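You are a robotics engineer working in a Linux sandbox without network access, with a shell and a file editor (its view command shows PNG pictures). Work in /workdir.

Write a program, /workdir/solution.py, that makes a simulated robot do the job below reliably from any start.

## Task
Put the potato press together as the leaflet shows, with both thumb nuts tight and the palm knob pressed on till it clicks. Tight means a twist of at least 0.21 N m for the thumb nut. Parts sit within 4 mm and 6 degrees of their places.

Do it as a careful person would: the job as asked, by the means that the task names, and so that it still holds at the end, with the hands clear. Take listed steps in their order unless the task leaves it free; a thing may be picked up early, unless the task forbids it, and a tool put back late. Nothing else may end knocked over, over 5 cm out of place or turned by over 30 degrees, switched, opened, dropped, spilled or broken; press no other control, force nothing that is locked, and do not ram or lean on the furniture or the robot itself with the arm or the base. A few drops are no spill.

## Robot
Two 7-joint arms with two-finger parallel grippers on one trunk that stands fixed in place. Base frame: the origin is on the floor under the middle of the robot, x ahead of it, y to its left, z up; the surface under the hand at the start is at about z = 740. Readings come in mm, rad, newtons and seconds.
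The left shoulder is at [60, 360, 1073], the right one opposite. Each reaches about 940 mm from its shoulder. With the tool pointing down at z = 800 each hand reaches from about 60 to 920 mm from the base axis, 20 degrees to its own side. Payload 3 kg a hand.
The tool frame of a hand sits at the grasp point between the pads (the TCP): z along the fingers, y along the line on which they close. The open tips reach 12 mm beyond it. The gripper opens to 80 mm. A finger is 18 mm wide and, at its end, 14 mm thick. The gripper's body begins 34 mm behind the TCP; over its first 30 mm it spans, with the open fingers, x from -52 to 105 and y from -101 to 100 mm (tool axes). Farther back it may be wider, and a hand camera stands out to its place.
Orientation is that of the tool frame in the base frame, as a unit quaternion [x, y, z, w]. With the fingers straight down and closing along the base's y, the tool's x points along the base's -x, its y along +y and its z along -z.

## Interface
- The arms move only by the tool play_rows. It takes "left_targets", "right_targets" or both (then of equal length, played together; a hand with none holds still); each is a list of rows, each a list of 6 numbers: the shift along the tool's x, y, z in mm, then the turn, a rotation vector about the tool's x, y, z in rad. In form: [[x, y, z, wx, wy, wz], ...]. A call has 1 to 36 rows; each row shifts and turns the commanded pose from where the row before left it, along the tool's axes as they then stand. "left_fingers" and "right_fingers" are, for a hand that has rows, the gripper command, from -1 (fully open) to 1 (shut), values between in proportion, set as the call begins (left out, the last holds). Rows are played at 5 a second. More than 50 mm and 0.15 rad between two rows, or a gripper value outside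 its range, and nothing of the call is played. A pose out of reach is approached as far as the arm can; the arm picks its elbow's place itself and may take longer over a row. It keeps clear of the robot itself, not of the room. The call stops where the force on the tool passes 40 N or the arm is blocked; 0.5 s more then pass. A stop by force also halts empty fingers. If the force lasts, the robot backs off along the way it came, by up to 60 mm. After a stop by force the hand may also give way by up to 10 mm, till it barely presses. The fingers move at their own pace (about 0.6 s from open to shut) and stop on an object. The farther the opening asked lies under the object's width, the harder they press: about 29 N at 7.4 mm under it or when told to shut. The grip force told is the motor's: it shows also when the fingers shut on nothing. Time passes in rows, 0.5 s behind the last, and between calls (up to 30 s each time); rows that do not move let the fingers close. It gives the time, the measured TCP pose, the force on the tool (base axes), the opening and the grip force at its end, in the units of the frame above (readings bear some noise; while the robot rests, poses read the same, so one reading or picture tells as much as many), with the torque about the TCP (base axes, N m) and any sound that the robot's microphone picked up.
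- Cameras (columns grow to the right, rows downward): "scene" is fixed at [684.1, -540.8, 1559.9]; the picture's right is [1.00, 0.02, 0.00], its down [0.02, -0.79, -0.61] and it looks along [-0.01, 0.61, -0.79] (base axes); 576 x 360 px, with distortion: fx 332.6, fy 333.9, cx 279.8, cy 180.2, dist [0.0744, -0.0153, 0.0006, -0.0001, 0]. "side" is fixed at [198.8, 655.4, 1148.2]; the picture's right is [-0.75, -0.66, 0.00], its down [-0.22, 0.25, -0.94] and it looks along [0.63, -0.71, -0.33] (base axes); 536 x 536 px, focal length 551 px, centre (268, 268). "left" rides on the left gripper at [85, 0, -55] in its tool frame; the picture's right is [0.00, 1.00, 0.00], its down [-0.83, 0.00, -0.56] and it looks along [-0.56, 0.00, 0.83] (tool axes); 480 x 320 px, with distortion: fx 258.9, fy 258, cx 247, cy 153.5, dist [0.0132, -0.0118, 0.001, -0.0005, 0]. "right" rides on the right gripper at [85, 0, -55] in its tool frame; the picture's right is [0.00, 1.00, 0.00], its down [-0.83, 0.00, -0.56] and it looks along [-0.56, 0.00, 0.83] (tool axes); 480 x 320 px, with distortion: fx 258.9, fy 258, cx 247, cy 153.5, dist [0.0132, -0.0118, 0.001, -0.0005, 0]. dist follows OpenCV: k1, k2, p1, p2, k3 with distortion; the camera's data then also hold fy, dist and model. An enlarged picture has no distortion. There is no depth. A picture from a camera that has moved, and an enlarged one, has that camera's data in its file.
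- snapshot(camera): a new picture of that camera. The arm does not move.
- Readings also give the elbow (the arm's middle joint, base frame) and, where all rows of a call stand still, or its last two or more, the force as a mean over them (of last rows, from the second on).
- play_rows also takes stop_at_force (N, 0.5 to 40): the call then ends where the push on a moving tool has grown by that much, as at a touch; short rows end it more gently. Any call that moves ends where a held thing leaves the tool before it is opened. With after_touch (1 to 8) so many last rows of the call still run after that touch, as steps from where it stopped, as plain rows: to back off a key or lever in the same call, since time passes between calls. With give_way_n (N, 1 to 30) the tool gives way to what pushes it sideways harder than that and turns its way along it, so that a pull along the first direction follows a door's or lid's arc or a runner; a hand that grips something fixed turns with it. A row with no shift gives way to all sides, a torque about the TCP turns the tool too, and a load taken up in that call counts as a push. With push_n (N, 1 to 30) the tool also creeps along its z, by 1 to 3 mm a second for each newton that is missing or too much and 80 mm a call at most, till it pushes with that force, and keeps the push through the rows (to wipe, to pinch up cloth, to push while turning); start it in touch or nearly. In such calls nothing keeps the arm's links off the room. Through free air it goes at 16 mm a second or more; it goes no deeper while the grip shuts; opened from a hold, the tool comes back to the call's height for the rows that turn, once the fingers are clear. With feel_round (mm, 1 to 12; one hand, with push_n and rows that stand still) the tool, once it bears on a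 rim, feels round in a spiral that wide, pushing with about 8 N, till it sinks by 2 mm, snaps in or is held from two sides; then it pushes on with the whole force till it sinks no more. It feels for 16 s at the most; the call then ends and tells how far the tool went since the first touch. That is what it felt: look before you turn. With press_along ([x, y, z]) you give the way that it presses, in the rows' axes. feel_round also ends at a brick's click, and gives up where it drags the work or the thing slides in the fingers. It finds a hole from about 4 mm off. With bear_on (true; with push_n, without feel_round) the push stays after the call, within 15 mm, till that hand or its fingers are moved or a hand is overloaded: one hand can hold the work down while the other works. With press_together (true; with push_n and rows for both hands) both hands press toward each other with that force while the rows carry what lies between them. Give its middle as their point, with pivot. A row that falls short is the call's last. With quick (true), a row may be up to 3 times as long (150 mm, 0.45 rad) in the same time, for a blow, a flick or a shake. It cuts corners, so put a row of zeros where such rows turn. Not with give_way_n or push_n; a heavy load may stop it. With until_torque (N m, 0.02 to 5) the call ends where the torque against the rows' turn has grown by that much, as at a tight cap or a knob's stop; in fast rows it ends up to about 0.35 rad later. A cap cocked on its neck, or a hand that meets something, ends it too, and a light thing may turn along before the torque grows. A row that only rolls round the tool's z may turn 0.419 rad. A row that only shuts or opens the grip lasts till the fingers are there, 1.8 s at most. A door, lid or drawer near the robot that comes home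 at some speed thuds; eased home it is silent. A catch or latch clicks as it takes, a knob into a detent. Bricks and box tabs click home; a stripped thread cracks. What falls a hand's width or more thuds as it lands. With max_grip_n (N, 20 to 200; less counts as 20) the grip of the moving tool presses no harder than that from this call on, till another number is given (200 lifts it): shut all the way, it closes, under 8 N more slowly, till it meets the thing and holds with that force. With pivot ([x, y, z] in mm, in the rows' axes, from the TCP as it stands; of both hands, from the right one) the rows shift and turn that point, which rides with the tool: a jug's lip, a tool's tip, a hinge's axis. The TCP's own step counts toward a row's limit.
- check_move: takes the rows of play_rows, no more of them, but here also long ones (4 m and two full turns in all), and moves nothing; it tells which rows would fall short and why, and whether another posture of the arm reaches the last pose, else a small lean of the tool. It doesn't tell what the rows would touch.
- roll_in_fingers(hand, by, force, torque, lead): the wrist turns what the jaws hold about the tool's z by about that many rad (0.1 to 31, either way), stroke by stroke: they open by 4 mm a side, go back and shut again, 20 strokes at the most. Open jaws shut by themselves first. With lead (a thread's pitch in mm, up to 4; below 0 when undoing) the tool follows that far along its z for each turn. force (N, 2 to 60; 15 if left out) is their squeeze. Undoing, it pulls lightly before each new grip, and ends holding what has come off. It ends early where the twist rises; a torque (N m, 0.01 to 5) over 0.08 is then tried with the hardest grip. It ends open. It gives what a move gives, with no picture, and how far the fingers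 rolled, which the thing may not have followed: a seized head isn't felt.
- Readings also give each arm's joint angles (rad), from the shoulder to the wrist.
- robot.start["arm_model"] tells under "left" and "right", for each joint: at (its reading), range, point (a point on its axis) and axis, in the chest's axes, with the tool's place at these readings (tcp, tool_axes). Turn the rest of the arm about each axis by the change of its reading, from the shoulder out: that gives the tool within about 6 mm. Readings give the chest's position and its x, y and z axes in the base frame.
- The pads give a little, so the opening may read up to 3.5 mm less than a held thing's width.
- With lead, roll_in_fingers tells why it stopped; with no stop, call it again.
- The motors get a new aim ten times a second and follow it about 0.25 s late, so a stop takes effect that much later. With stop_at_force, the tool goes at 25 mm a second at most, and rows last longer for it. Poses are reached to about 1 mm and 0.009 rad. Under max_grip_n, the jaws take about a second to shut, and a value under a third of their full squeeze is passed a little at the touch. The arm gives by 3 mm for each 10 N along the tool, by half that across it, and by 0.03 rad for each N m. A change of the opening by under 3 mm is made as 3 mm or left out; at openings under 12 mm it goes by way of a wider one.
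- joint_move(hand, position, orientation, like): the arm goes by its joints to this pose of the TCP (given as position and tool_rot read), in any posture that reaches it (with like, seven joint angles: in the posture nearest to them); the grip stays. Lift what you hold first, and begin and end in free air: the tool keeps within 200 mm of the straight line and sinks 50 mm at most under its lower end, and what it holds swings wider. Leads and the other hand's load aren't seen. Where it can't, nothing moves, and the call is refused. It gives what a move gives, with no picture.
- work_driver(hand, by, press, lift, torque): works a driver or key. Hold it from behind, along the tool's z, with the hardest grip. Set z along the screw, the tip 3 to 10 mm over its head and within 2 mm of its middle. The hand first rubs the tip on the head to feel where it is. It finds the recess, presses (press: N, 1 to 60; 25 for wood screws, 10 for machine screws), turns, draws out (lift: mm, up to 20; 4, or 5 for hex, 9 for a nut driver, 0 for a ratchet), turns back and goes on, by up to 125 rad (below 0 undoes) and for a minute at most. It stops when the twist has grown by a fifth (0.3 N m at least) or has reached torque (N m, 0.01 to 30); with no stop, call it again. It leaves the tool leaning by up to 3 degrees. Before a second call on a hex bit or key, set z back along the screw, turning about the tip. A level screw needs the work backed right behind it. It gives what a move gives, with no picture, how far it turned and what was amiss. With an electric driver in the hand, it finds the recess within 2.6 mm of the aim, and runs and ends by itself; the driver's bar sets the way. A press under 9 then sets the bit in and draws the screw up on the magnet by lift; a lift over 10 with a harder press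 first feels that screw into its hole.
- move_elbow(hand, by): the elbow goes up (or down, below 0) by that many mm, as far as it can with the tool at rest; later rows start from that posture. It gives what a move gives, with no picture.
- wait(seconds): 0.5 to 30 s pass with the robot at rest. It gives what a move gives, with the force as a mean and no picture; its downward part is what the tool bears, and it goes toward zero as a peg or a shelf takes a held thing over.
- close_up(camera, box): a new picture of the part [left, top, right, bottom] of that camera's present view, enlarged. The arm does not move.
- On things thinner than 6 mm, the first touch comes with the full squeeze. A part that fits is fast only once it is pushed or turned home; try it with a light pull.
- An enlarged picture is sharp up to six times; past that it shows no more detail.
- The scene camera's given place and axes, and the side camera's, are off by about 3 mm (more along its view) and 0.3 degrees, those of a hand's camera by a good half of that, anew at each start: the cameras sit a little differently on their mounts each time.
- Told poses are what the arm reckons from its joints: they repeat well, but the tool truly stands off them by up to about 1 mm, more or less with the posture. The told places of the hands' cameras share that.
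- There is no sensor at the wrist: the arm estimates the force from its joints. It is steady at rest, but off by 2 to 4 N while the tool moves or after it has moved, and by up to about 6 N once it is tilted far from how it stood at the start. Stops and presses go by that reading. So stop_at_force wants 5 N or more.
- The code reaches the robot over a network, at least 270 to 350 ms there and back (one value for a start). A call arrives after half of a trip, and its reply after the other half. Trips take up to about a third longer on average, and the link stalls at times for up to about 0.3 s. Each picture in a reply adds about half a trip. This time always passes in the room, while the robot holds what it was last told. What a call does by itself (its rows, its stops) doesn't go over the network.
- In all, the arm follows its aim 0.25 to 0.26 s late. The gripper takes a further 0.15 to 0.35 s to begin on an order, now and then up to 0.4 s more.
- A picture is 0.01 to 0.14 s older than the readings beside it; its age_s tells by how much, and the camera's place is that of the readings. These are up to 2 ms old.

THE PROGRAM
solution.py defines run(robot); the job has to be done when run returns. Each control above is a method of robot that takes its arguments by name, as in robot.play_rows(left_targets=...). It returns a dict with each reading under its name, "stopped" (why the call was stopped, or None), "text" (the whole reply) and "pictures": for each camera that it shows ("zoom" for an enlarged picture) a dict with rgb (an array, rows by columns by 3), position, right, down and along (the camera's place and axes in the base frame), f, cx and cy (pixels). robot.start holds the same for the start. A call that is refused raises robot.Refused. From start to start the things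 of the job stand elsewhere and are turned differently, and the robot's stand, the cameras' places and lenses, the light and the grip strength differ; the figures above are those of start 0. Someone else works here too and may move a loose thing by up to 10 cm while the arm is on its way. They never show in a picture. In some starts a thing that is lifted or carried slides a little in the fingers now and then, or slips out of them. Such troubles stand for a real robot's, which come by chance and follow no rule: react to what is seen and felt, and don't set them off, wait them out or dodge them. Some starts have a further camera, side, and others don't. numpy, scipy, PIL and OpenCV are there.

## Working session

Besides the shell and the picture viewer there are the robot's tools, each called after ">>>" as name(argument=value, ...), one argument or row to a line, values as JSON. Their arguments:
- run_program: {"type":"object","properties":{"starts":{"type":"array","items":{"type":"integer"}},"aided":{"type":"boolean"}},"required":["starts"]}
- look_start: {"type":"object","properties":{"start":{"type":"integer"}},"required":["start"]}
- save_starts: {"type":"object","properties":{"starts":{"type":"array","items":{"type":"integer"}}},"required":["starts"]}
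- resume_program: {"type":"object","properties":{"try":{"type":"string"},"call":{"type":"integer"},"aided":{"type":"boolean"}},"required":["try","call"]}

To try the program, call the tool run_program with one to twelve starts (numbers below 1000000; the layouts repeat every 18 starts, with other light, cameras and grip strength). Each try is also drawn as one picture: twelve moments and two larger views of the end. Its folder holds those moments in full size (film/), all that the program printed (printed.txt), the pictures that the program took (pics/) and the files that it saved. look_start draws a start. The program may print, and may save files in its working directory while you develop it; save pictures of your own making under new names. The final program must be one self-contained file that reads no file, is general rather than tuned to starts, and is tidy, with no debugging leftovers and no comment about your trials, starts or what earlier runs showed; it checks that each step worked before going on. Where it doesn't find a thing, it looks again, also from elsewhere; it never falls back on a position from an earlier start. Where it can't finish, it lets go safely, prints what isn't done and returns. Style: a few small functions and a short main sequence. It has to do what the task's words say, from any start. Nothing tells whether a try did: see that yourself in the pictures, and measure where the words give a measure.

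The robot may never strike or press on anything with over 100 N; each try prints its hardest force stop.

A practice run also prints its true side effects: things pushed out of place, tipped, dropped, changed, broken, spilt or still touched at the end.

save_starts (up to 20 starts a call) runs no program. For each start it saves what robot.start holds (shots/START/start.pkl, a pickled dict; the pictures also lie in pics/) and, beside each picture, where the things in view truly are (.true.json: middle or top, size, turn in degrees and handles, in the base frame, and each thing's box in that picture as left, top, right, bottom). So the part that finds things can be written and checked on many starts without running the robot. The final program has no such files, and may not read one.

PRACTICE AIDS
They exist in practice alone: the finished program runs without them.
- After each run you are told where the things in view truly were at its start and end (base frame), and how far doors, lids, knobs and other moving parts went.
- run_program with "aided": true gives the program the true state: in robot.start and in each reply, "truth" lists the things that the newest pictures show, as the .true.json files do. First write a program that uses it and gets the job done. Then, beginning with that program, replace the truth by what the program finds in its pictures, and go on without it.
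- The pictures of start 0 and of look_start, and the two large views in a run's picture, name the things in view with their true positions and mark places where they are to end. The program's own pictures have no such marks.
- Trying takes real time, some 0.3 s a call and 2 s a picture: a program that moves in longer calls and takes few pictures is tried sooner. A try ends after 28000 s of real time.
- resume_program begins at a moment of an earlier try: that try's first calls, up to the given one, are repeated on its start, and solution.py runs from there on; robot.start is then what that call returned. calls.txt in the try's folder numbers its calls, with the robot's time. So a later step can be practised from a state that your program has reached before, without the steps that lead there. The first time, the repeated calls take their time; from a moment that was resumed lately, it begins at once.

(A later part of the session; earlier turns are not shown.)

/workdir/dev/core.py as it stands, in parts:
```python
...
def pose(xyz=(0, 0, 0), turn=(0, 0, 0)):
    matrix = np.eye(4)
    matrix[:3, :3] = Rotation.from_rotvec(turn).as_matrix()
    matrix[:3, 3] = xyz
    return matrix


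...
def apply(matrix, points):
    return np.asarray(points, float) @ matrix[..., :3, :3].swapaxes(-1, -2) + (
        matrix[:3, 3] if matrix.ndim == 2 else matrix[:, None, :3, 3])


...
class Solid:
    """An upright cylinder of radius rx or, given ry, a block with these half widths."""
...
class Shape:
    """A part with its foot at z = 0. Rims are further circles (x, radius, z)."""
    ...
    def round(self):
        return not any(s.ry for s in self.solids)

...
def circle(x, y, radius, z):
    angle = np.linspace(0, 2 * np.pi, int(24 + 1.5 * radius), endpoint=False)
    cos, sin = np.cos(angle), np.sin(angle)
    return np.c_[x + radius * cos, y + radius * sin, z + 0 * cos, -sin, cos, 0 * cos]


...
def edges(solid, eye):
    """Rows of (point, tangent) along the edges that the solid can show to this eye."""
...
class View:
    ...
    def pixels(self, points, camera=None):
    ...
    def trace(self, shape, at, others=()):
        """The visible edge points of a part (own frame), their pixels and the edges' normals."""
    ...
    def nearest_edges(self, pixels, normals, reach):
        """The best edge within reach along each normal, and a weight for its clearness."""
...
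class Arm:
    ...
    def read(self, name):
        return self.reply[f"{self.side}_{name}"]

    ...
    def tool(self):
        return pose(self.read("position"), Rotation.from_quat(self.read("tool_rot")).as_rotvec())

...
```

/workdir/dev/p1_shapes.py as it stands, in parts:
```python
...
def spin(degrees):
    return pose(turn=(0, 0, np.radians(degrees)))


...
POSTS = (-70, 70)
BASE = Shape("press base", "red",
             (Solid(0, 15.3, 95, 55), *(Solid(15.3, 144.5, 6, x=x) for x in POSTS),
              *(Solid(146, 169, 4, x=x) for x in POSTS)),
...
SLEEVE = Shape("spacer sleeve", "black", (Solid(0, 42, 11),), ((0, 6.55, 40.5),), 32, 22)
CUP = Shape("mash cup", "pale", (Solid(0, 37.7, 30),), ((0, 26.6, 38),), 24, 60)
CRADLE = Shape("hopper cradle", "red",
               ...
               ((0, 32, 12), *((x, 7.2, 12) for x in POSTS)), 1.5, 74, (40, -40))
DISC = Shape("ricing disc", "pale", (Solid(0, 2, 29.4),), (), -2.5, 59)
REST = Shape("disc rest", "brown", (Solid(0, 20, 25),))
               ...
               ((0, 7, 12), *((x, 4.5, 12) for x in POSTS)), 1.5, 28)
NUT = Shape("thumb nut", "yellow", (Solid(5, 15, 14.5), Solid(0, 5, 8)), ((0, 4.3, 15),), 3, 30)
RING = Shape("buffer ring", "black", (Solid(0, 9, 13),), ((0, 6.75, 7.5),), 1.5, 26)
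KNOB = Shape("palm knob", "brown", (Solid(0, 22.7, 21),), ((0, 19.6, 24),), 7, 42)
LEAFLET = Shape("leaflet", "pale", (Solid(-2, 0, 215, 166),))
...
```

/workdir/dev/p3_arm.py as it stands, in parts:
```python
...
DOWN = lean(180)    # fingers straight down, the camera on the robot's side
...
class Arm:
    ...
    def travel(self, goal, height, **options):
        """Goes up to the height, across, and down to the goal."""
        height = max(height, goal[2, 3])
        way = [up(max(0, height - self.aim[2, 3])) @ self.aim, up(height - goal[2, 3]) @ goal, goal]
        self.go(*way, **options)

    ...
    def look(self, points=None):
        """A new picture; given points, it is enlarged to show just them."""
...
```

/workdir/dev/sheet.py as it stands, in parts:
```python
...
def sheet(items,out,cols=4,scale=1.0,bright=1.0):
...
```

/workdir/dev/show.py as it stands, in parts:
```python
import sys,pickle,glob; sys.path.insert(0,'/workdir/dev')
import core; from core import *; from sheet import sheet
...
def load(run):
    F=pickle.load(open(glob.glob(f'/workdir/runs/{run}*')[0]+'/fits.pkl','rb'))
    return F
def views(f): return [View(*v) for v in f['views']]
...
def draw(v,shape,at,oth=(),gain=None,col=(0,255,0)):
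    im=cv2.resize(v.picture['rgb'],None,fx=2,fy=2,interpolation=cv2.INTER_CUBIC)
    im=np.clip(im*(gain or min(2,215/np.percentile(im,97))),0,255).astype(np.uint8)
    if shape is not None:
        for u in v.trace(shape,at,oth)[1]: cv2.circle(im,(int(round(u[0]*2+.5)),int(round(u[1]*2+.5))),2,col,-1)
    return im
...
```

View /workdir/pics/a.png

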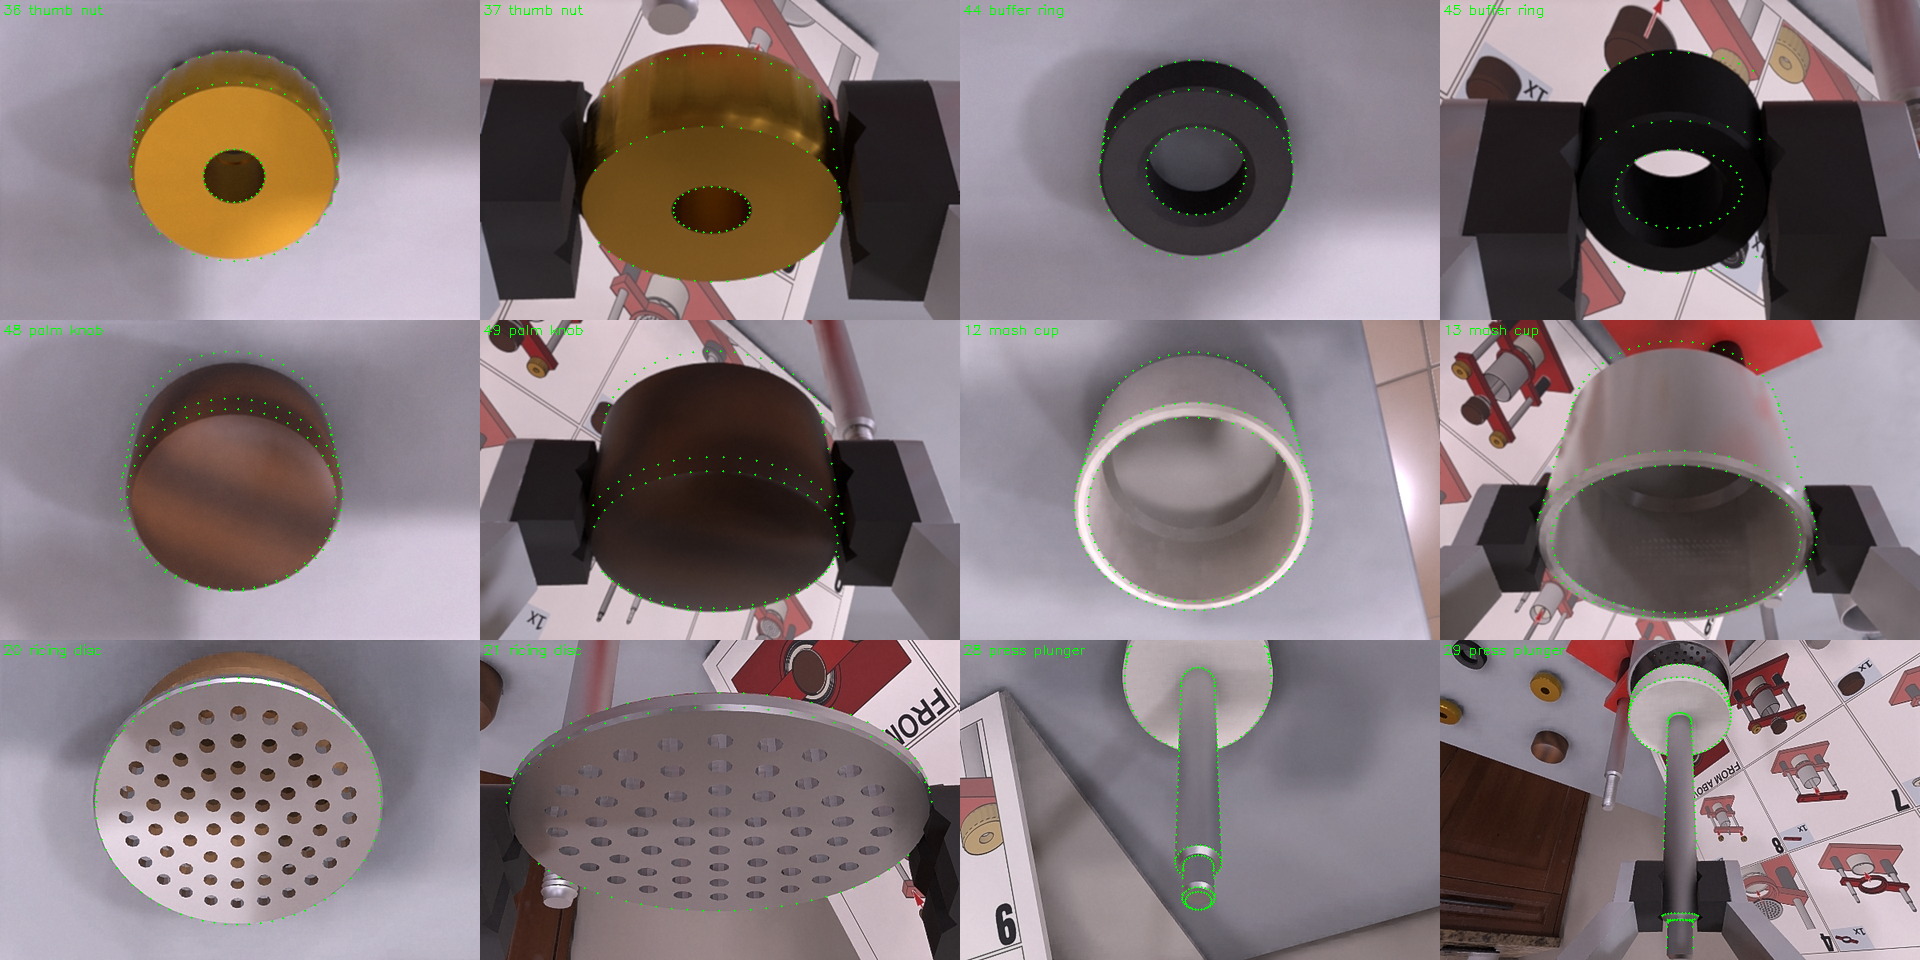

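```bash
cd /workdir; cat > dev/dims.py <<'EOF'
import sys; sys.path.insert(0,'/workdir/dev')
from show import *
from scipy.optimize import least_squares
F=load('008')
def run(name, pairs, make, p0, prior=1.5):
    p0=np.array(p0,float); n=len(p0)
    data=[]
    for a,b,grip in pairs:
        fa,fb=F[a],F[b]; at=fa['at'].copy(); at[2,3]=round(at[2,3]/10)*10
        data.append((views(fa)[0],at,views(fb)[0],fb['start'],fb['at'],grip))
    def poses(v):
        out=[]
        for i,(va,at,vb,st,fin,grip) in enumerate(data):
            q=v[n+7*i:n+7*i+7]
            out.append((va,at@pose((q[0],q[1],q[2]))))
            out.append((vb,pre[i]@pose((q[3]+q[0],q[4],q[5]),(0,q[6]*0.01,0))))
        return out
    pre=[]
    for a,b,grip in pairs:
        # nominal pose in hand
        vb=views(F[b])[0]; fin=F[b]['at']; loc=inv(vb.tool)@fin
        loc[:3,3]=grip; pre.append(vb.tool@loc)
    v=np.r_[p0,np.zeros(7*len(data))]
    for i in range(len(data)): v[n+7*i+4]=-0.7 if name not in('disc','plunger','tube','sleeve') else -0.3
    if name=='knob': v[n+1]=1.5; v[n]=1
    for reach in (12,10,8,6,4,3,3,2,2):
        M=[]
        sh=make(*v[:n])
        for view,at in poses(v):
            eye=apply(inv(at),view.camera[:3,3])
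            pts,px,nor=view.trace(sh,at)
            # finite-difference motion of the points with the dimensions
            def allpts(s): return np.concatenate([np.concatenate([e[np.linspace(0,len(e)-1,400).astype(int)] for so in s.solids for e in edges(so,eye)]),*[circle(x,0,r,z)[np.linspace(0,len(circle(x,0,r,z))-1,400).astype(int)] for x,r,z in s.rims]])[:,:3]
            def rz(s): 
                L=[(so.rx,z) for so in s.solids for z in (so.z0,so.z1)]+[(r,z) for x,r,z in s.rims]; return np.array(L)
            T=rz(sh); r=norm(pts[:,:2],axis=1)
            d=np.abs(r[:,None]-T[:,0])*10+np.abs(pts[:,2,None]-T[:,1]); k=d.argmin(1); flank=d.min(1)>0.01
            found,w=view.nearest_edges(px,nor,reach)
            M.append((pts,nor,found,w,k,flank,rz))
        def res(v):
            out=[]; T=M[0][6](make(*v[:n]))
            for (view,at),(pts,nor,found,w,k,flank,_) in zip(poses(v),M):
                q=pts.copy(); q[:,:2]*=(T[k,0]/norm(pts[:,:2],axis=1))[:,None]; q[~flank,2]=T[k,1][~flank]
                out.append(((view.pixels(apply(at,q))-found)*nor).sum(1)*np.sqrt(w))
            out.append((v[:n]-p0)/prior); out.append((v[n:].reshape(-1,7)*[0.2,0.2,4,2,0.3,3,1]).ravel()*2)
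            return np.concatenate(out)
        v=least_squares(res,v,loss='cauchy',f_scale=max(1,0.3*reach)).x
    print(name,v[:n].round(2),v[n:].reshape(-1,7).round(2))
    return [(name,draw(view,make(*v[:n]),at)) for view,at in poses(v)]
out=[]
out+=run('nut',[(36,37,(-0.8,0,15.6)),(40,41,(0.5,0,15.3))],lambda r,z0,z1,h:Shape('n','',(Solid(z0,z1,r),),((0,h,z1),)),(14.1,4,15,4.2))
out+=run('ring',[(44,45,(-0.2,0,13.3))],lambda r,z0,z1,h,hz,h2,hz2:Shape('n','',(Solid(z0,z1,r),),((0,h,hz),(0,h2,hz2))),(13,0,9,6.6,7.5,8,9))
out+=run('knob',[(48,49,(-0.2,0,19))],lambda r,z0,z1:Shape('n','',(Solid(z0,z1,r),)),(20,0,24))
out+=run('cup',[(12,13,(0.6,0,36.5)),(10,11,(-0.6,0,36))],lambda r,z0,z1,h:Shape('n','',(Solid(z0,z1,r),),((0,h,z1),)),(30,2,38,27))
out+=run('disc',[(20,21,(1.4,0,9.6))],lambda r,z0,z1:Shape('n','',(Solid(z0,z1,r),)),(29.4,0,2))
sheet(out,'/workdir/pics/a.png',4,1)
EOF
python3 dev/dims.py
```

```text
nut [14.02  4.28 15.29  4.32] [[-0.05  0.01 -0.03  0.36 -0.99  0.04  0.1 ]
 [-0.18  0.    0.03  0.14 -0.97 -0.02 -0.05]]
ring [13.03  0.4   8.38  6.77  7.63  7.66  9.44] [[-0.11  0.   -0.    0.01  0.6   0.01 -1.08]]
knob [20.13  3.55 23.94] [[-0.21  0.53 -0.   -1.66 -1.06  0.01  4.4 ]]
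cup [30.    2.66 37.13 26.72] [[ 0.12  0.   -0.01  0.17 -0.84  0.12  0.09]
 [ 0.06 -0.    0.01 -0.41 -0.3  -0.12  0.09]]
disc [29.11  1.6   3.18] [[-1.02  0.04 -0.01 -1.51 -0.29  0.03 -0.58]]
```

View /workdir/pics/a.png

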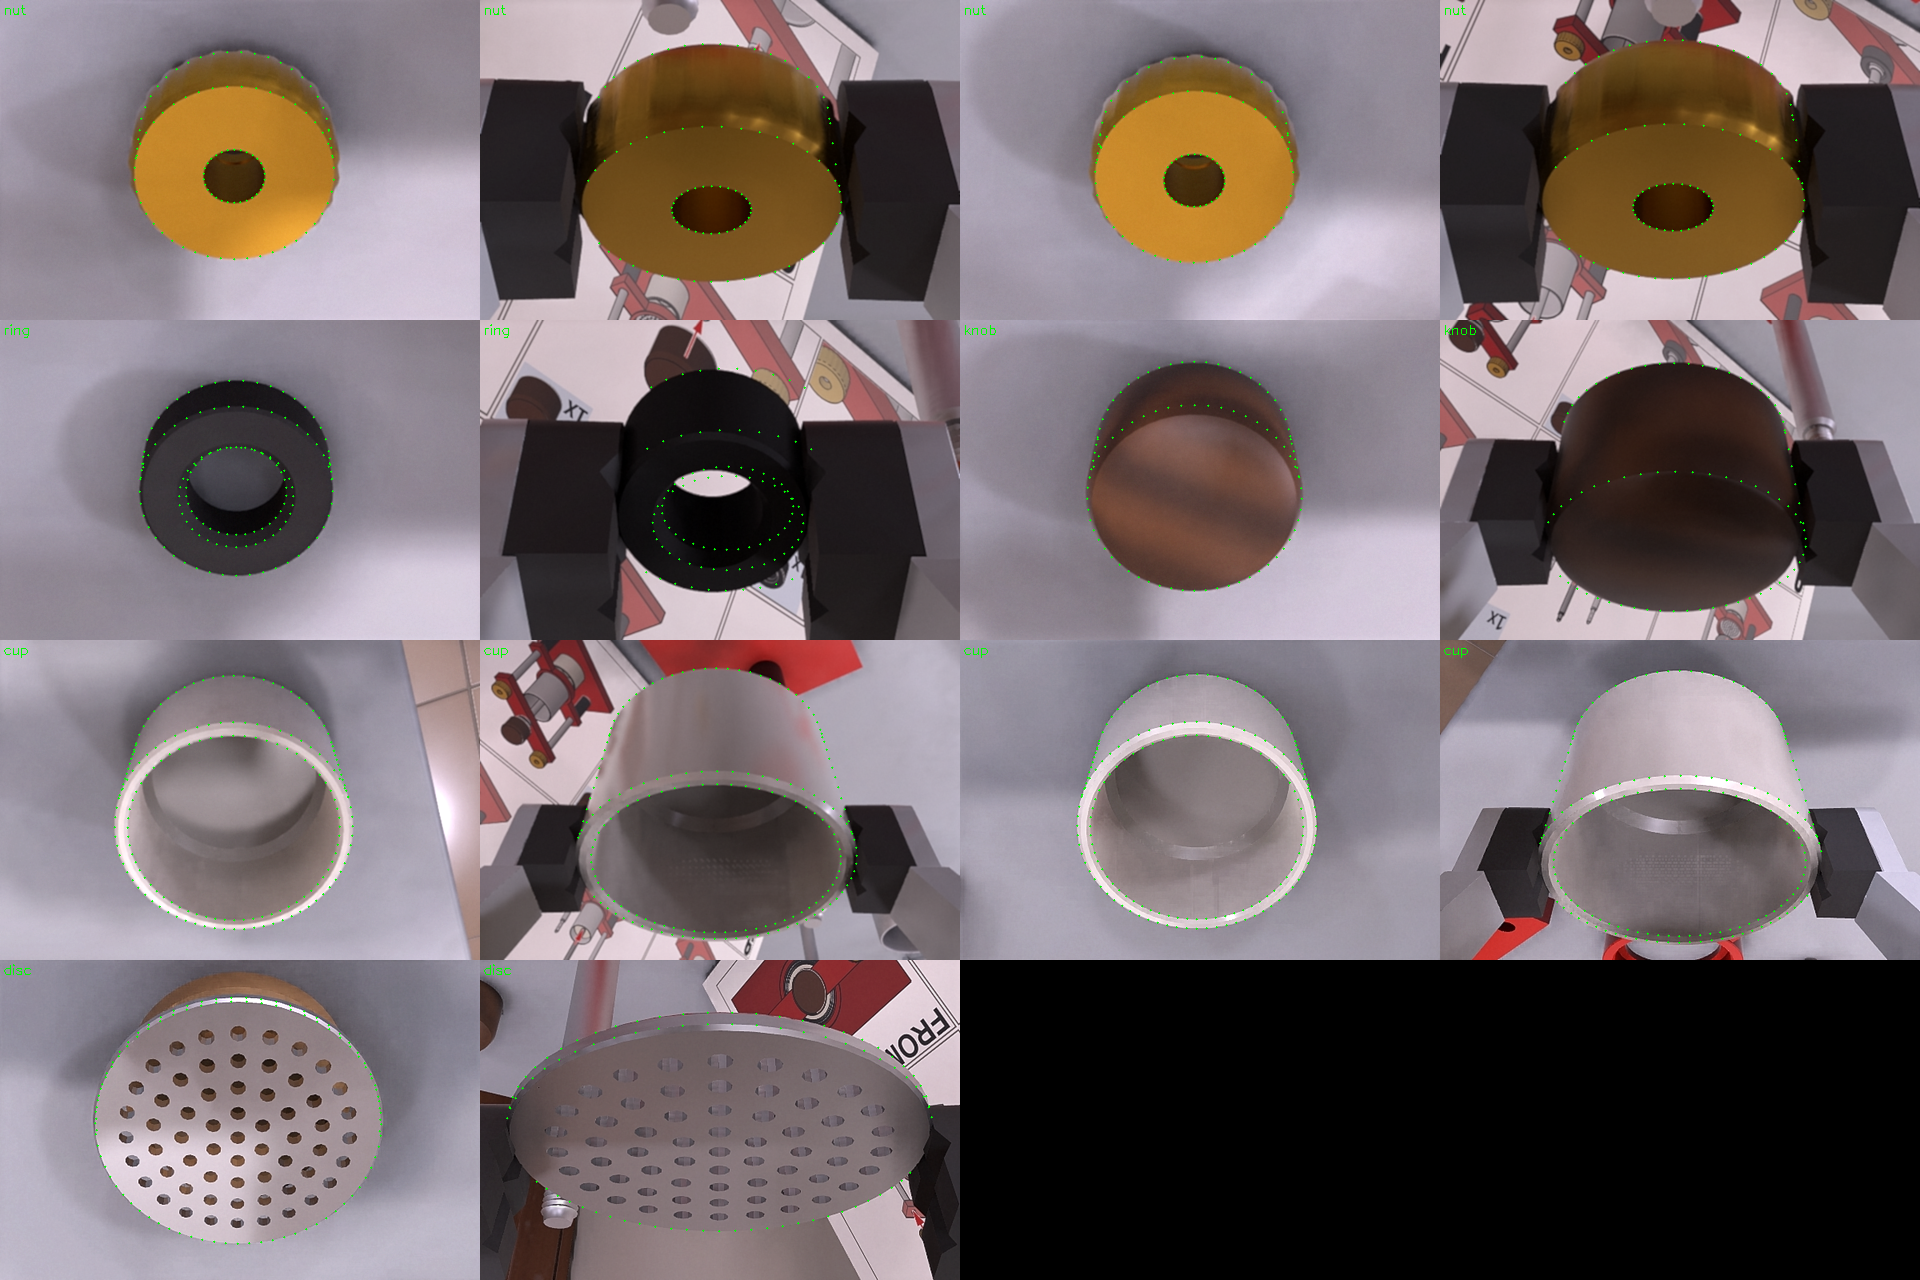

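```bash
cd /workdir; cat > dev/tmp.py <<'EOF'
import sys; sys.path.insert(0,'/workdir/dev')
from show import *
F=load('008')
out=[]
for i,g in((48,1.6),(49,2.5),(45,4),(21,1.3)):
    v=views(F[i])[0]; im=draw(v,None,None,gain=1)
    im=(255*(im/255.)**(1/g)).astype(np.uint8)
    out.append((str(i),im))
    print(i,(inv(v.tool)@F[i]['start'])[:3,3].round(1), v.picture['f'])
sheet(out,'/workdir/pics/a.png',2,1.7)
EOF
python3 dev/tmp.py
```

```text
48 [  2.6  -1.8 108.7] 868.9
49 [-2.8 -0.8 21.2] 587.4
45 [-2.8 -0.4 15.1] 965.0
21 [ 3.  -0.4  8.3] 684.0
```

View /workdir/pics/a.png

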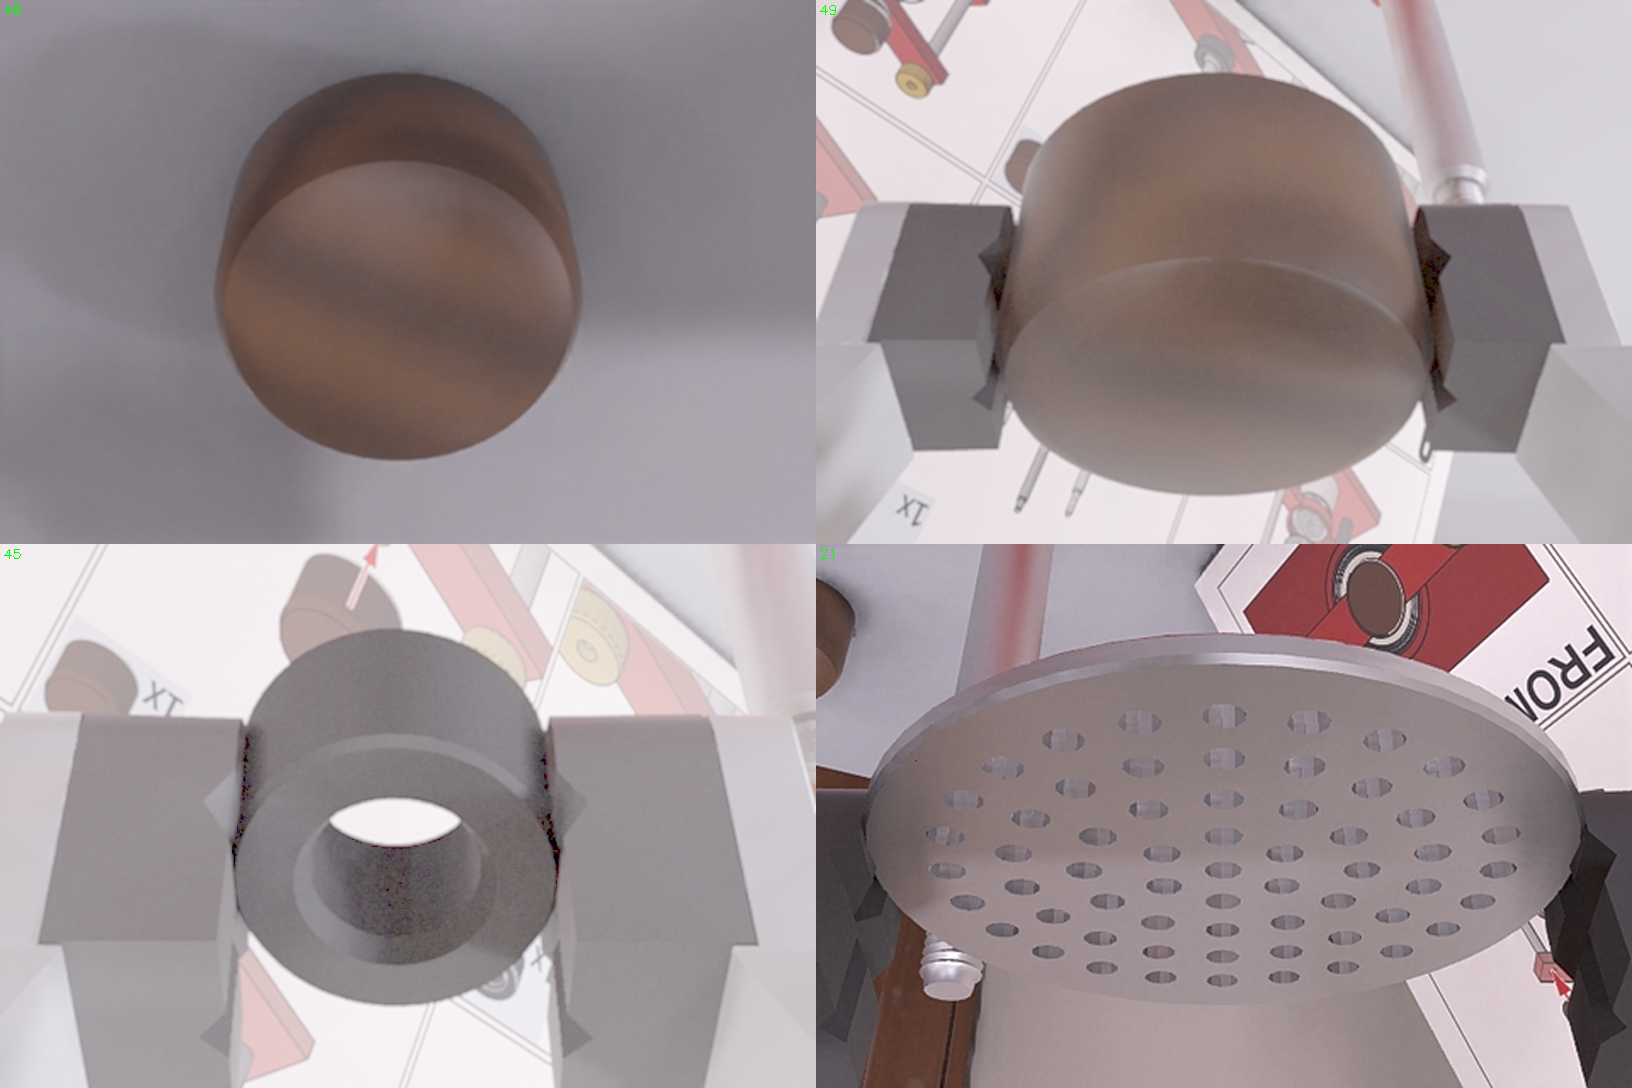

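```bash
cd /workdir; python3 - <<'EOF'
s=open('dev/dims.py').read()
s=s[:s.index("out=[]\nout+=run('nut'")]+'''out=[]
out+=run('knob',[(48,49,(-0.2,0,19))],lambda z0,z1,h:Shape('n','',(Solid(z0,z1,21),),((0,h,24),)),(3,16,19))
out+=run('disc',[(20,21,(1.4,0,9.6))],lambda r,z0,z1,h:Shape('n','',(Solid(z0,z1,r),),((0,h,2),)),(29.5,0.5,1.5,29),0.3)
out+=run('plunger',[(28,29,(32.7,0,92.9))],lambda r,z0,z1:Shape('n','',(Solid(z0,z1,r), Solid(10, 101.5, 6), Solid(103, 114.2, 4)),((0, 3.2, 115),)),(26,1,9.5))
out+=run('tube',[(24,25,(19.1,0,54.9))],lambda r,z0,z1,h:Shape('n','',(Solid(z0,z1,r),),((0,h,60),)),(30,1,59.5,28))
sheet(out,'/workdir/pics/a.png',4,1)
'''
open('dev/dims.py','w').write(s)
EOF
python3 dev/dims.py
```

```text
knob [ 3.25 19.1  19.47] [[ 1.64  0.53 -1.54  0.11 -1.03 -1.79 -0.01]]
disc [29.65  0.41  2.   29.66] [[-0.65 -0.02 -0.   -0.17 -0.27  0.36 -0.61]]
plunger [26.99 -1.37  9.53] [[ 1.24 -0.05 -2.67  0.72 -0.19 -0.21 -0.45]]
tube [27.91  4.61 60.01 27.85] [[-0.14  0.02 -0.01 -6.28 -0.24  1.26  1.27]]
```

View /workdir/pics/a.png

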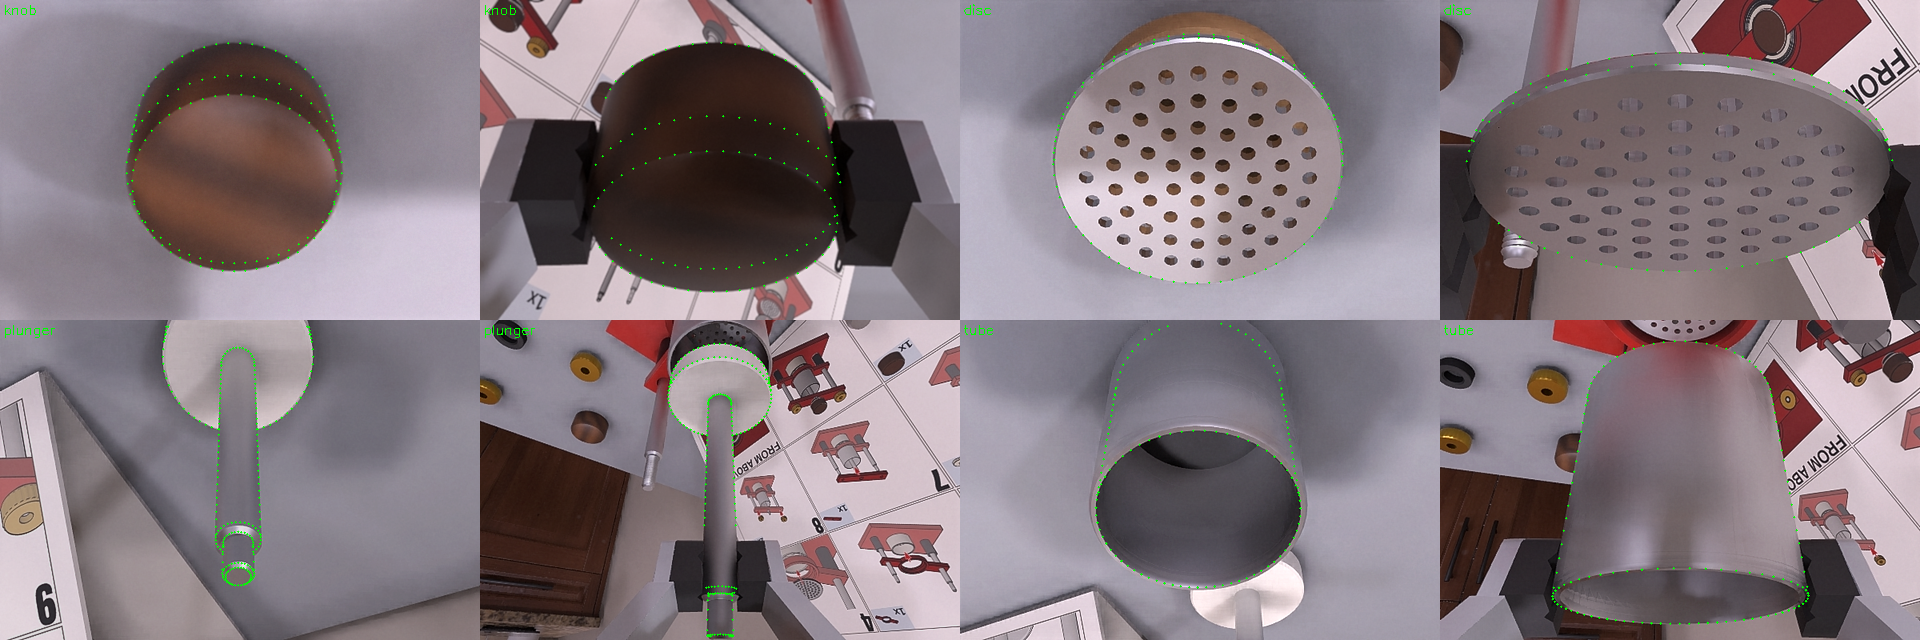

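```bash
cd /workdir; python3 - <<'EOF'
s=open('dev/p1_shapes.py').read()
s=s.replace('''(Solid(0, 15.3, 95, 55), *(Solid(15.3, 144.5, 6, x=x) for x in POSTS),''','''(Solid(0, 15.3, 95, 55), *(Solid(15.3, 144.5, 6, x=x) for x in POSTS),''')
s=s.replace('(Solid(0, 37.7, 30),), ((0, 26.6, 38),)','(Solid(2.5, 37.2, 30),), ((0, 26.7, 37.2),)')
s=s.replace('(Solid(0, 2, 29.4),)','(Solid(0.4, 1.9, 29.6),)')
s=s.replace('(Solid(5, 15, 14.5), Solid(0, 5, 8)), ((0, 4.3, 15),)','(Solid(4.3, 15.2, 14), Solid(0, 4.3, 8)), ((0, 4.3, 15.2),)')
s=s.replace('(Solid(0, 9, 13),), ((0, 6.75, 7.5),)','(Solid(0.5, 8.5, 13),), ((0, 6.75, 7.6),)')
s=s.replace('(Solid(0, 22.7, 21),), ((0, 19.6, 24),)','(Solid(1.7, 17.5, 21),), ((0, 19.45, 22.4),)')
open('dev/p1_shapes.py','w').write(s)
EOF
cat > dev/probe2.py <<'EOF'

import pickle
def run(robot):
    arms = [Arm(robot, "left"), Arm(robot, "right")]
    truth = robot.start['truth']
    t = next(t for t in truth if t['name'] == 'press base')
    base = pose((*t['centre'][:2], 740)) @ spin(t['yaw'])
    out = {}
    for arm, other in (arms[::-1], arms):
        other.travel(other.home, 965)
        views = []
        for x, y in ((540, 360), (720, 360), (720, 120), (540, 120)):
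            arm.travel(pose((x, y * arm.sign, 1010)) @ DOWN, 965, rest=3, opening=80)
            views.append(arm.look())
        o = base[:2, 3] - arm.shoulder[:2]
        facing = pose(base[:3, 3], (0, 0, np.arctan2(o[1], o[0])))
        for back, height, turn in ((60, 225, -80), (60, 225, 0), (60, 225, 80)):
            arm.travel(facing @ pose((-back, 0, height)) @ spin(turn) @ DOWN, 965, rest=3)
            views.append(arm.look())
        out[arm.side] = [({k: x for k, x in v.picture.items()}, v.camera, v.tool, v.opening) for v in views]
    pickle.dump(out, open('survey.pkl', 'wb'))
    print(' ' * 3000)
EOF
cat dev/p1_shapes.py dev/p2_vision.py dev/p3_arm.py dev/probe2.py > solution.py
```

```text
(no output)
```

>>> run_program(
  starts=[18,19,20,21,22,23],
  aided=true,
)

```text
start 18: the program ran to its end; ended at 69 s after 30 calls; force stops 0; side effects: none; picture: runs/010_start18/film.png
truly, at the start (base frame, mm): press base middle [756.0, -17.0, 825.0], turned -93.0 degrees; mash cup middle [918.0, 254.0, 759.0], turned 116.0 degrees; spacer sleeve middle [826.0, 310.0, 761.0], turned -58.0 degrees; spacer sleeve middle [778.0, 251.0, 761.0], turned -17.0 degrees; hopper cradle middle [640.0, -5.0, 746.0], turned -92.0 degrees; ricing disc middle [679.0, 180.0, 761.0], turned -100.0 degrees; hopper tube middle [734.0, 335.0, 770.0], turned 166.0 degrees; press plunger middle [558.0, 280.0, 797.0], turned -28.0 degrees; bridge bar middle [539.0, 81.0, 746.0], turned -70.0 degrees; buffer ring middle [764.0, -192.0, 744.0], turned 172.0 degrees; thumb nut middle [555.0, -126.0, 747.0], turned 96.0 degrees; thumb nut middle [589.0, -263.0, 747.0], turned 53.0 degrees; palm knob middle [683.0, -296.0, 752.0], turned -140.0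 degrees; disc rest middle [679.0, 180.0, 750.0], turned -100.0 degrees; rack rod middle [695.0, 413.0, 762.0], turned 0.0 degrees; rack rod middle [695.0, 446.0, 762.0], turned 0.0 degrees
truly, at the end (base frame, mm): press base middle [756.0, -17.0, 825.0], turned -93.0 degrees; mash cup middle [918.0, 254.0, 759.0], turned 116.0 degrees; spacer sleeve middle [826.0, 310.0, 761.0], turned -58.0 degrees; spacer sleeve middle [778.0, 251.0, 761.0], turned -17.0 degrees; hopper cradle middle [640.0, -5.0, 746.0], turned -92.0 degrees; ricing disc middle [679.0, 180.0, 761.0], turned -100.0 degrees; hopper tube middle [734.0, 335.0, 770.0], turned 166.0 degrees; press plunger middle [558.0, 280.0, 797.0], turned -28.0 degrees; bridge bar middle [539.0, 81.0, 746.0], turned -70.0 degrees; buffer ring middle [764.0, -192.0, 744.0], turned 172.0 degrees; thumb nut middle [555.0, -126.0, 747.0], turned 96.0 degrees; thumb nut middle [589.0, -263.0, 747.0], turned 53.0 degrees; palm knob middle [683.0, -296.0, 752.0], turned -140.0 degrees; press leaflet middle [936.0, -20.0, 873.0], turned -90.0 degrees; disc rest middle [679.0, 180.0, 750.0], turned -100.0 degrees

start 19: the program ran to its end; ended at 71 s after 30 calls; force stops 0; side effects: none; picture: runs/010_start19/film.png
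truly, at the start (base frame, mm): press base middle [755.0, -21.0, 825.0], turned -91.0 degrees; mash cup middle [569.0, 308.0, 759.0], turned -147.0 degrees; spacer sleeve middle [745.0, 125.0, 761.0], turned 110.0 degrees; spacer sleeve middle [648.0, 314.0, 761.0], turned 87.0 degrees; hopper cradle middle [612.0, -2.0, 746.0], turned -88.0 degrees; ricing disc middle [625.0, 163.0, 761.0], turned -126.0 degrees; hopper tube middle [769.0, 227.0, 770.0], turned 149.0 degrees; press plunger middle [525.0, -69.0, 797.0], turned 82.0 degrees; bridge bar middle [566.0, -239.0, 746.0], turned -142.0 degrees; buffer ring middle [837.0, -299.0, 744.0], turned 155.0 degrees; thumb nut middle [705.0, -162.0, 747.0], turned 43.0 degrees; thumb nut middle [691.0, -251.0, 747.0], turned -152.0 degrees; palm knob middle [778.0, -240.0, 752.0], turned 86.0 degrees; disc rest middle [625.0, 163.0, 750.0], turned -126.0 degrees; rack rod middle [695.0, 413.0, 762.0], turned 0.0 degrees; rack rod middle [695.0, 446.0, 762.0], turned 0.0 degrees
truly, at the end (base frame, mm): press base middle [755.0, -21.0, 825.0], turned -91.0 degrees; mash cup middle [569.0, 308.0, 759.0], turned -147.0 degrees; spacer sleeve middle [745.0, 125.0, 761.0], turned 110.0 degrees; spacer sleeve middle [648.0, 314.0, 761.0], turned 87.0 degrees; hopper cradle middle [612.0, -2.0, 746.0], turned -88.0 degrees; ricing disc middle [625.0, 163.0, 761.0], turned -126.0 degrees; hopper tube middle [769.0, 227.0, 770.0], turned 149.0 degrees; press plunger middle [525.0, -69.0, 797.0], turned 82.0 degrees; bridge bar middle [566.0, -239.0, 746.0], turned -142.0 degrees; buffer ring middle [837.0, -299.0, 744.0], turned 155.0 degrees; thumb nut middle [705.0, -162.0, 747.0], turned 43.0 degrees; thumb nut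 middle [691.0, -251.0, 747.0], turned -152.0 degrees; palm knob middle [778.0, -240.0, 752.0], turned 86.0 degrees; press leaflet middle [930.0, -22.0, 873.0], turned -92.0 degrees; disc rest middle [625.0, 163.0, 750.0], turned -126.0 degrees

start 20: the program ran to its end; ended at 70 s after 30 calls; force stops 0; side effects: none; picture: runs/010_start20/film.png
truly, at the start (base frame, mm): press base middle [764.0, -66.0, 825.0], turned -93.0 degrees; mash cup middle [704.0, 145.0, 759.0], turned -137.0 degrees; spacer sleeve middle [555.0, 169.0, 761.0], turned 85.0 degrees; spacer sleeve middle [590.0, 337.0, 761.0], turned -8.0 degrees; hopper cradle middle [643.0, -5.0, 746.0], turned -84.0 degrees; ricing disc middle [636.0, 274.0, 761.0], turned -89.0 degrees; hopper tube middle [775.0, 275.0, 770.0], turned -105.0 degrees; press plunger middle [864.0, 259.0, 797.0], turned -65.0 degrees; bridge bar middle [555.0, -97.0, 746.0], turned -92.0 degrees; buffer ring middle [633.0, -225.0, 744.0], turned 39.0 degrees; thumb nut middle [620.0, -318.0, 747.0], turned -5.0 degrees; thumb nut middle [702.0, -214.0, 747.0], turned -65.0 degrees; palm knob middle [733.0, -304.0, 752.0], turned 96.0 degrees; disc rest middle [636.0, 274.0, 750.0], turned -89.0 degrees; rack rod middle [695.0, 413.0, 762.0], turned 0.0 degrees; rack rod middle [695.0, 446.0, 762.0], turned 0.0 degrees
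truly, at the end (base frame, mm): press base middle [764.0, -66.0, 825.0], turned -93.0 degrees; mash cup middle [704.0, 145.0, 759.0], turned -137.0 degrees; spacer sleeve middle [555.0, 169.0, 761.0], turned 85.0 degrees; spacer sleeve middle [590.0, 337.0, 761.0], turned -8.0 degrees; hopper cradle middle [643.0, -5.0, 746.0], turned -84.0 degrees; ricing disc middle [636.0, 274.0, 761.0], turned -89.0 degrees; hopper tube middle [775.0, 275.0, 770.0], turned -105.0 degrees; press plunger middle [864.0, 259.0, 797.0], turned -65.0 degrees; bridge bar middle [555.0, -97.0, 746.0], turned -92.0 degrees; buffer ring middle [633.0, -225.0, 744.0], turned 39.0 degrees; thumb nut middle [620.0, -318.0, 747.0], turned -5.0 degrees; thumb nut middle [702.0, -214.0, 747.0], turned -65.0 degrees; palm knob middle [733.0, -304.0, 752.0], turned 96.0 degrees; press leaflet middle [936.0, -20.0, 873.0], turned -90.0 degrees; disc rest middle [636.0, 274.0, 750.0], turned -89.0 degrees

start 21: the program ran to its end; ended at 70 s after 30 calls; force stops 0; side effects: none; picture: runs/010_start21/film.png
truly, at the start (base frame, mm): press base middle [765.0, -20.0, 825.0], turned -90.0 degrees; mash cup middle [748.0, 131.0, 759.0], turned 1.0 degrees; spacer sleeve middle [930.0, 253.0, 761.0], turned -4.0 degrees; spacer sleeve middle [573.0, 345.0, 761.0], turned 4.0 degrees; hopper cradle middle [636.0, -7.0, 746.0], turned -78.0 degrees; ricing disc middle [699.0, 263.0, 761.0], turned -84.0 degrees; hopper tube middle [587.0, 204.0, 770.0], turned -58.0 degrees; press plunger middle [770.0, -191.0, 797.0], turned -78.0 degrees; bridge bar middle [542.0, -2.0, 746.0], turned 93.0 degrees; buffer ring middle [699.0, -298.0, 744.0], turned -159.0 degrees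; thumb nut middle [697.0, -166.0, 747.0], turned 99.0 degrees; thumb nut middle [788.0, -318.0, 747.0], turned 40.0 degrees; palm knob middle [546.0, -243.0, 752.0], turned 153.0 degrees; disc rest middle [699.0, 263.0, 750.0], turned -84.0 degrees; rack rod middle [695.0, 413.0, 762.0], turned 0.0 degrees; rack rod middle [695.0, 446.0, 762.0], turned 0.0 degrees
truly, at the end (base frame, mm): press base middle [765.0, -20.0, 825.0], turned -90.0 degrees; mash cup middle [748.0, 131.0, 759.0], turned 1.0 degrees; spacer sleeve middle [930.0, 253.0, 761.0], turned -4.0 degrees; spacer sleeve middle [573.0, 345.0, 761.0], turned 4.0 degrees; hopper cradle middle [636.0, -7.0, 746.0], turned -78.0 degrees; ricing disc middle [699.0, 263.0, 761.0], turned -84.0 degrees; hopper tube middle [587.0, 204.0, 770.0], turned -58.0 degrees; press plunger middle [770.0, -191.0, 797.0], turned -78.0 degrees; bridge bar middle [542.0, -2.0, 746.0], turned 93.0 degrees; buffer ring middle [699.0, -298.0, 744.0], turned -159.0 degrees; thumb nut middle [697.0, -166.0, 747.0], turned 99.0 degrees; thumb nut middle [788.0, -318.0, 747.0], turned 40.0 degrees; palm knob middle [546.0, -243.0, 752.0], turned 153.0 degrees; press leaflet middle [939.0, -19.0, 873.0], turned -90.0 degrees; disc rest middle [699.0, 263.0, 750.0], turned -84.0 degrees

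start 22: the program ran to its end; ended at 70 s after 30 calls; force stops 0; side effects: none; picture: runs/010_start22/film.png
truly, at the start (base frame, mm): press base middle [696.0, 68.0, 825.0], turned 176.0 degrees; mash cup middle [595.0, 428.0, 759.0], turned 165.0 degrees; spacer sleeve middle [620.0, 163.0, 761.0], turned -26.0 degrees; spacer sleeve middle [716.0, 166.0, 761.0], turned -118.0 degrees; hopper cradle middle [664.0, -102.0, 746.0], turned 0.0 degrees; ricing disc middle [558.0, 330.0, 761.0], turned -112.0 degrees; hopper tube middle [706.0, 270.0, 770.0], turned 172.0 degrees; press plunger middle [524.0, 214.0, 797.0], turned -17.0 degrees; bridge bar middle [536.0, 60.0, 746.0], turned -96.0 degrees; buffer ring middle [720.0, -182.0, 744.0], turned 5.0 degrees; thumb nut middle [794.0, -208.0, 747.0], turned 29.0 degrees; thumb nut middle [659.0, -255.0, 747.0], turned 40.0 degrees; palm knob middle [552.0, -202.0, 752.0], turned 70.0 degrees; disc rest middle [558.0, 330.0, 750.0], turned -112.0 degrees
truly, at the end (base frame, mm): press base middle [696.0, 68.0, 825.0], turned 176.0 degrees; mash cup middle [595.0, 428.0, 759.0], turned 165.0 degrees; spacer sleeve middle [620.0, 163.0, 761.0], turned -26.0 degrees; spacer sleeve middle [716.0, 166.0, 761.0], turned -118.0 degrees; hopper cradle middle [664.0, -102.0, 746.0], turned 0.0 degrees; ricing disc middle [558.0, 330.0, 761.0], turned -112.0 degrees; hopper tube middle [706.0, 270.0, 770.0], turned 172.0 degrees; press plunger middle [524.0, 214.0, 797.0], turned -17.0 degrees; bridge bar middle [536.0, 60.0, 746.0], turned -96.0 degrees; buffer ring middle [720.0, -182.0, 744.0], turned 5.0 degrees; thumb nut middle [794.0, -208.0, 747.0], turned 29.0 degrees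; thumb nut middle [659.0, -255.0, 747.0], turned 40.0 degrees; palm knob middle [552.0, -202.0, 752.0], turned 70.0 degrees; press leaflet middle [930.0, 60.0, 873.0], turned -88.0 degrees; disc rest middle [558.0, 330.0, 750.0], turned -112.0 degrees

start 23: the program ran to its end; ended at 71 s after 30 calls; force stops 0; side effects: none; picture: runs/010_start23/film.png
truly, at the start (base frame, mm): press base middle [769.0, -42.0, 825.0], turned -90.0 degrees; mash cup middle [596.0, 198.0, 759.0], turned -158.0 degrees; spacer sleeve middle [802.0, 277.0, 761.0], turned 6.0 degrees; spacer sleeve middle [932.0, 257.0, 761.0], turned 95.0 degrees; hopper cradle middle [570.0, 78.0, 746.0], turned -178.0 degrees; ricing disc middle [680.0, 250.0, 761.0], turned -90.0 degrees; hopper tube middle [555.0, 330.0, 770.0], turned 93.0 degrees; press plunger middle [757.0, 200.0, 797.0], turned -166.0 degrees; bridge bar middle [570.0, -112.0, 746.0], turned -53.0 degrees; buffer ring middle [735.0, -182.0, 744.0], turned -94.0 degrees; thumb nut middle [707.0, -339.0, 747.0], turned 156.0 degrees; thumb nut middle [618.0, -356.0, 747.0], turned -82.0 degrees; palm knob middle [708.0, -248.0, 752.0], turned -168.0 degrees; disc rest middle [680.0, 250.0, 750.0], turned -90.0 degrees; rack rod middle [695.0, 413.0, 762.0], turned 0.0 degrees; rack rod middle [695.0, 446.0, 762.0], turned 0.0 degrees
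truly, at the end (base frame, mm): press base middle [769.0, -42.0, 825.0], turned -90.0 degrees; mash cup middle [596.0, 198.0, 759.0], turned -158.0 degrees; spacer sleeve middle [802.0, 277.0, 761.0], turned 6.0 degrees; spacer sleeve middle [932.0, 257.0, 761.0], turned 95.0 degrees; hopper cradle middle [570.0, 78.0, 746.0], turned -178.0 degrees; ricing disc middle [680.0, 250.0, 761.0], turned -90.0 degrees; hopper tube middle [555.0, 330.0, 770.0], turned 93.0 degrees; press plunger middle [757.0, 200.0, 797.0], turned -166.0 degrees; bridge bar middle [570.0, -112.0, 746.0], turned -53.0 degrees; buffer ring middle [735.0, -182.0, 744.0], turned -94.0 degrees; thumb nut middle [707.0, -339.0, 747.0], turned 156.0 degrees; thumb nut middle [618.0, -356.0, 747.0], turned -82.0 degrees; palm knob middle [708.0, -248.0, 752.0], turned -168.0 degrees; press leaflet middle [936.0, -20.0, 873.0], turned -90.0 degrees; disc rest middle [680.0, 250.0, 750.0], turned -90.0 degrees
```

```bash
ls /workdir/runs
```

```text
002_start0
003_start0
004_start0
005_start0
006_start0
007_start2
008_start2
009_start2
010_start18
010_start19
010_start20
010_start21
010_start22
010_start23
```

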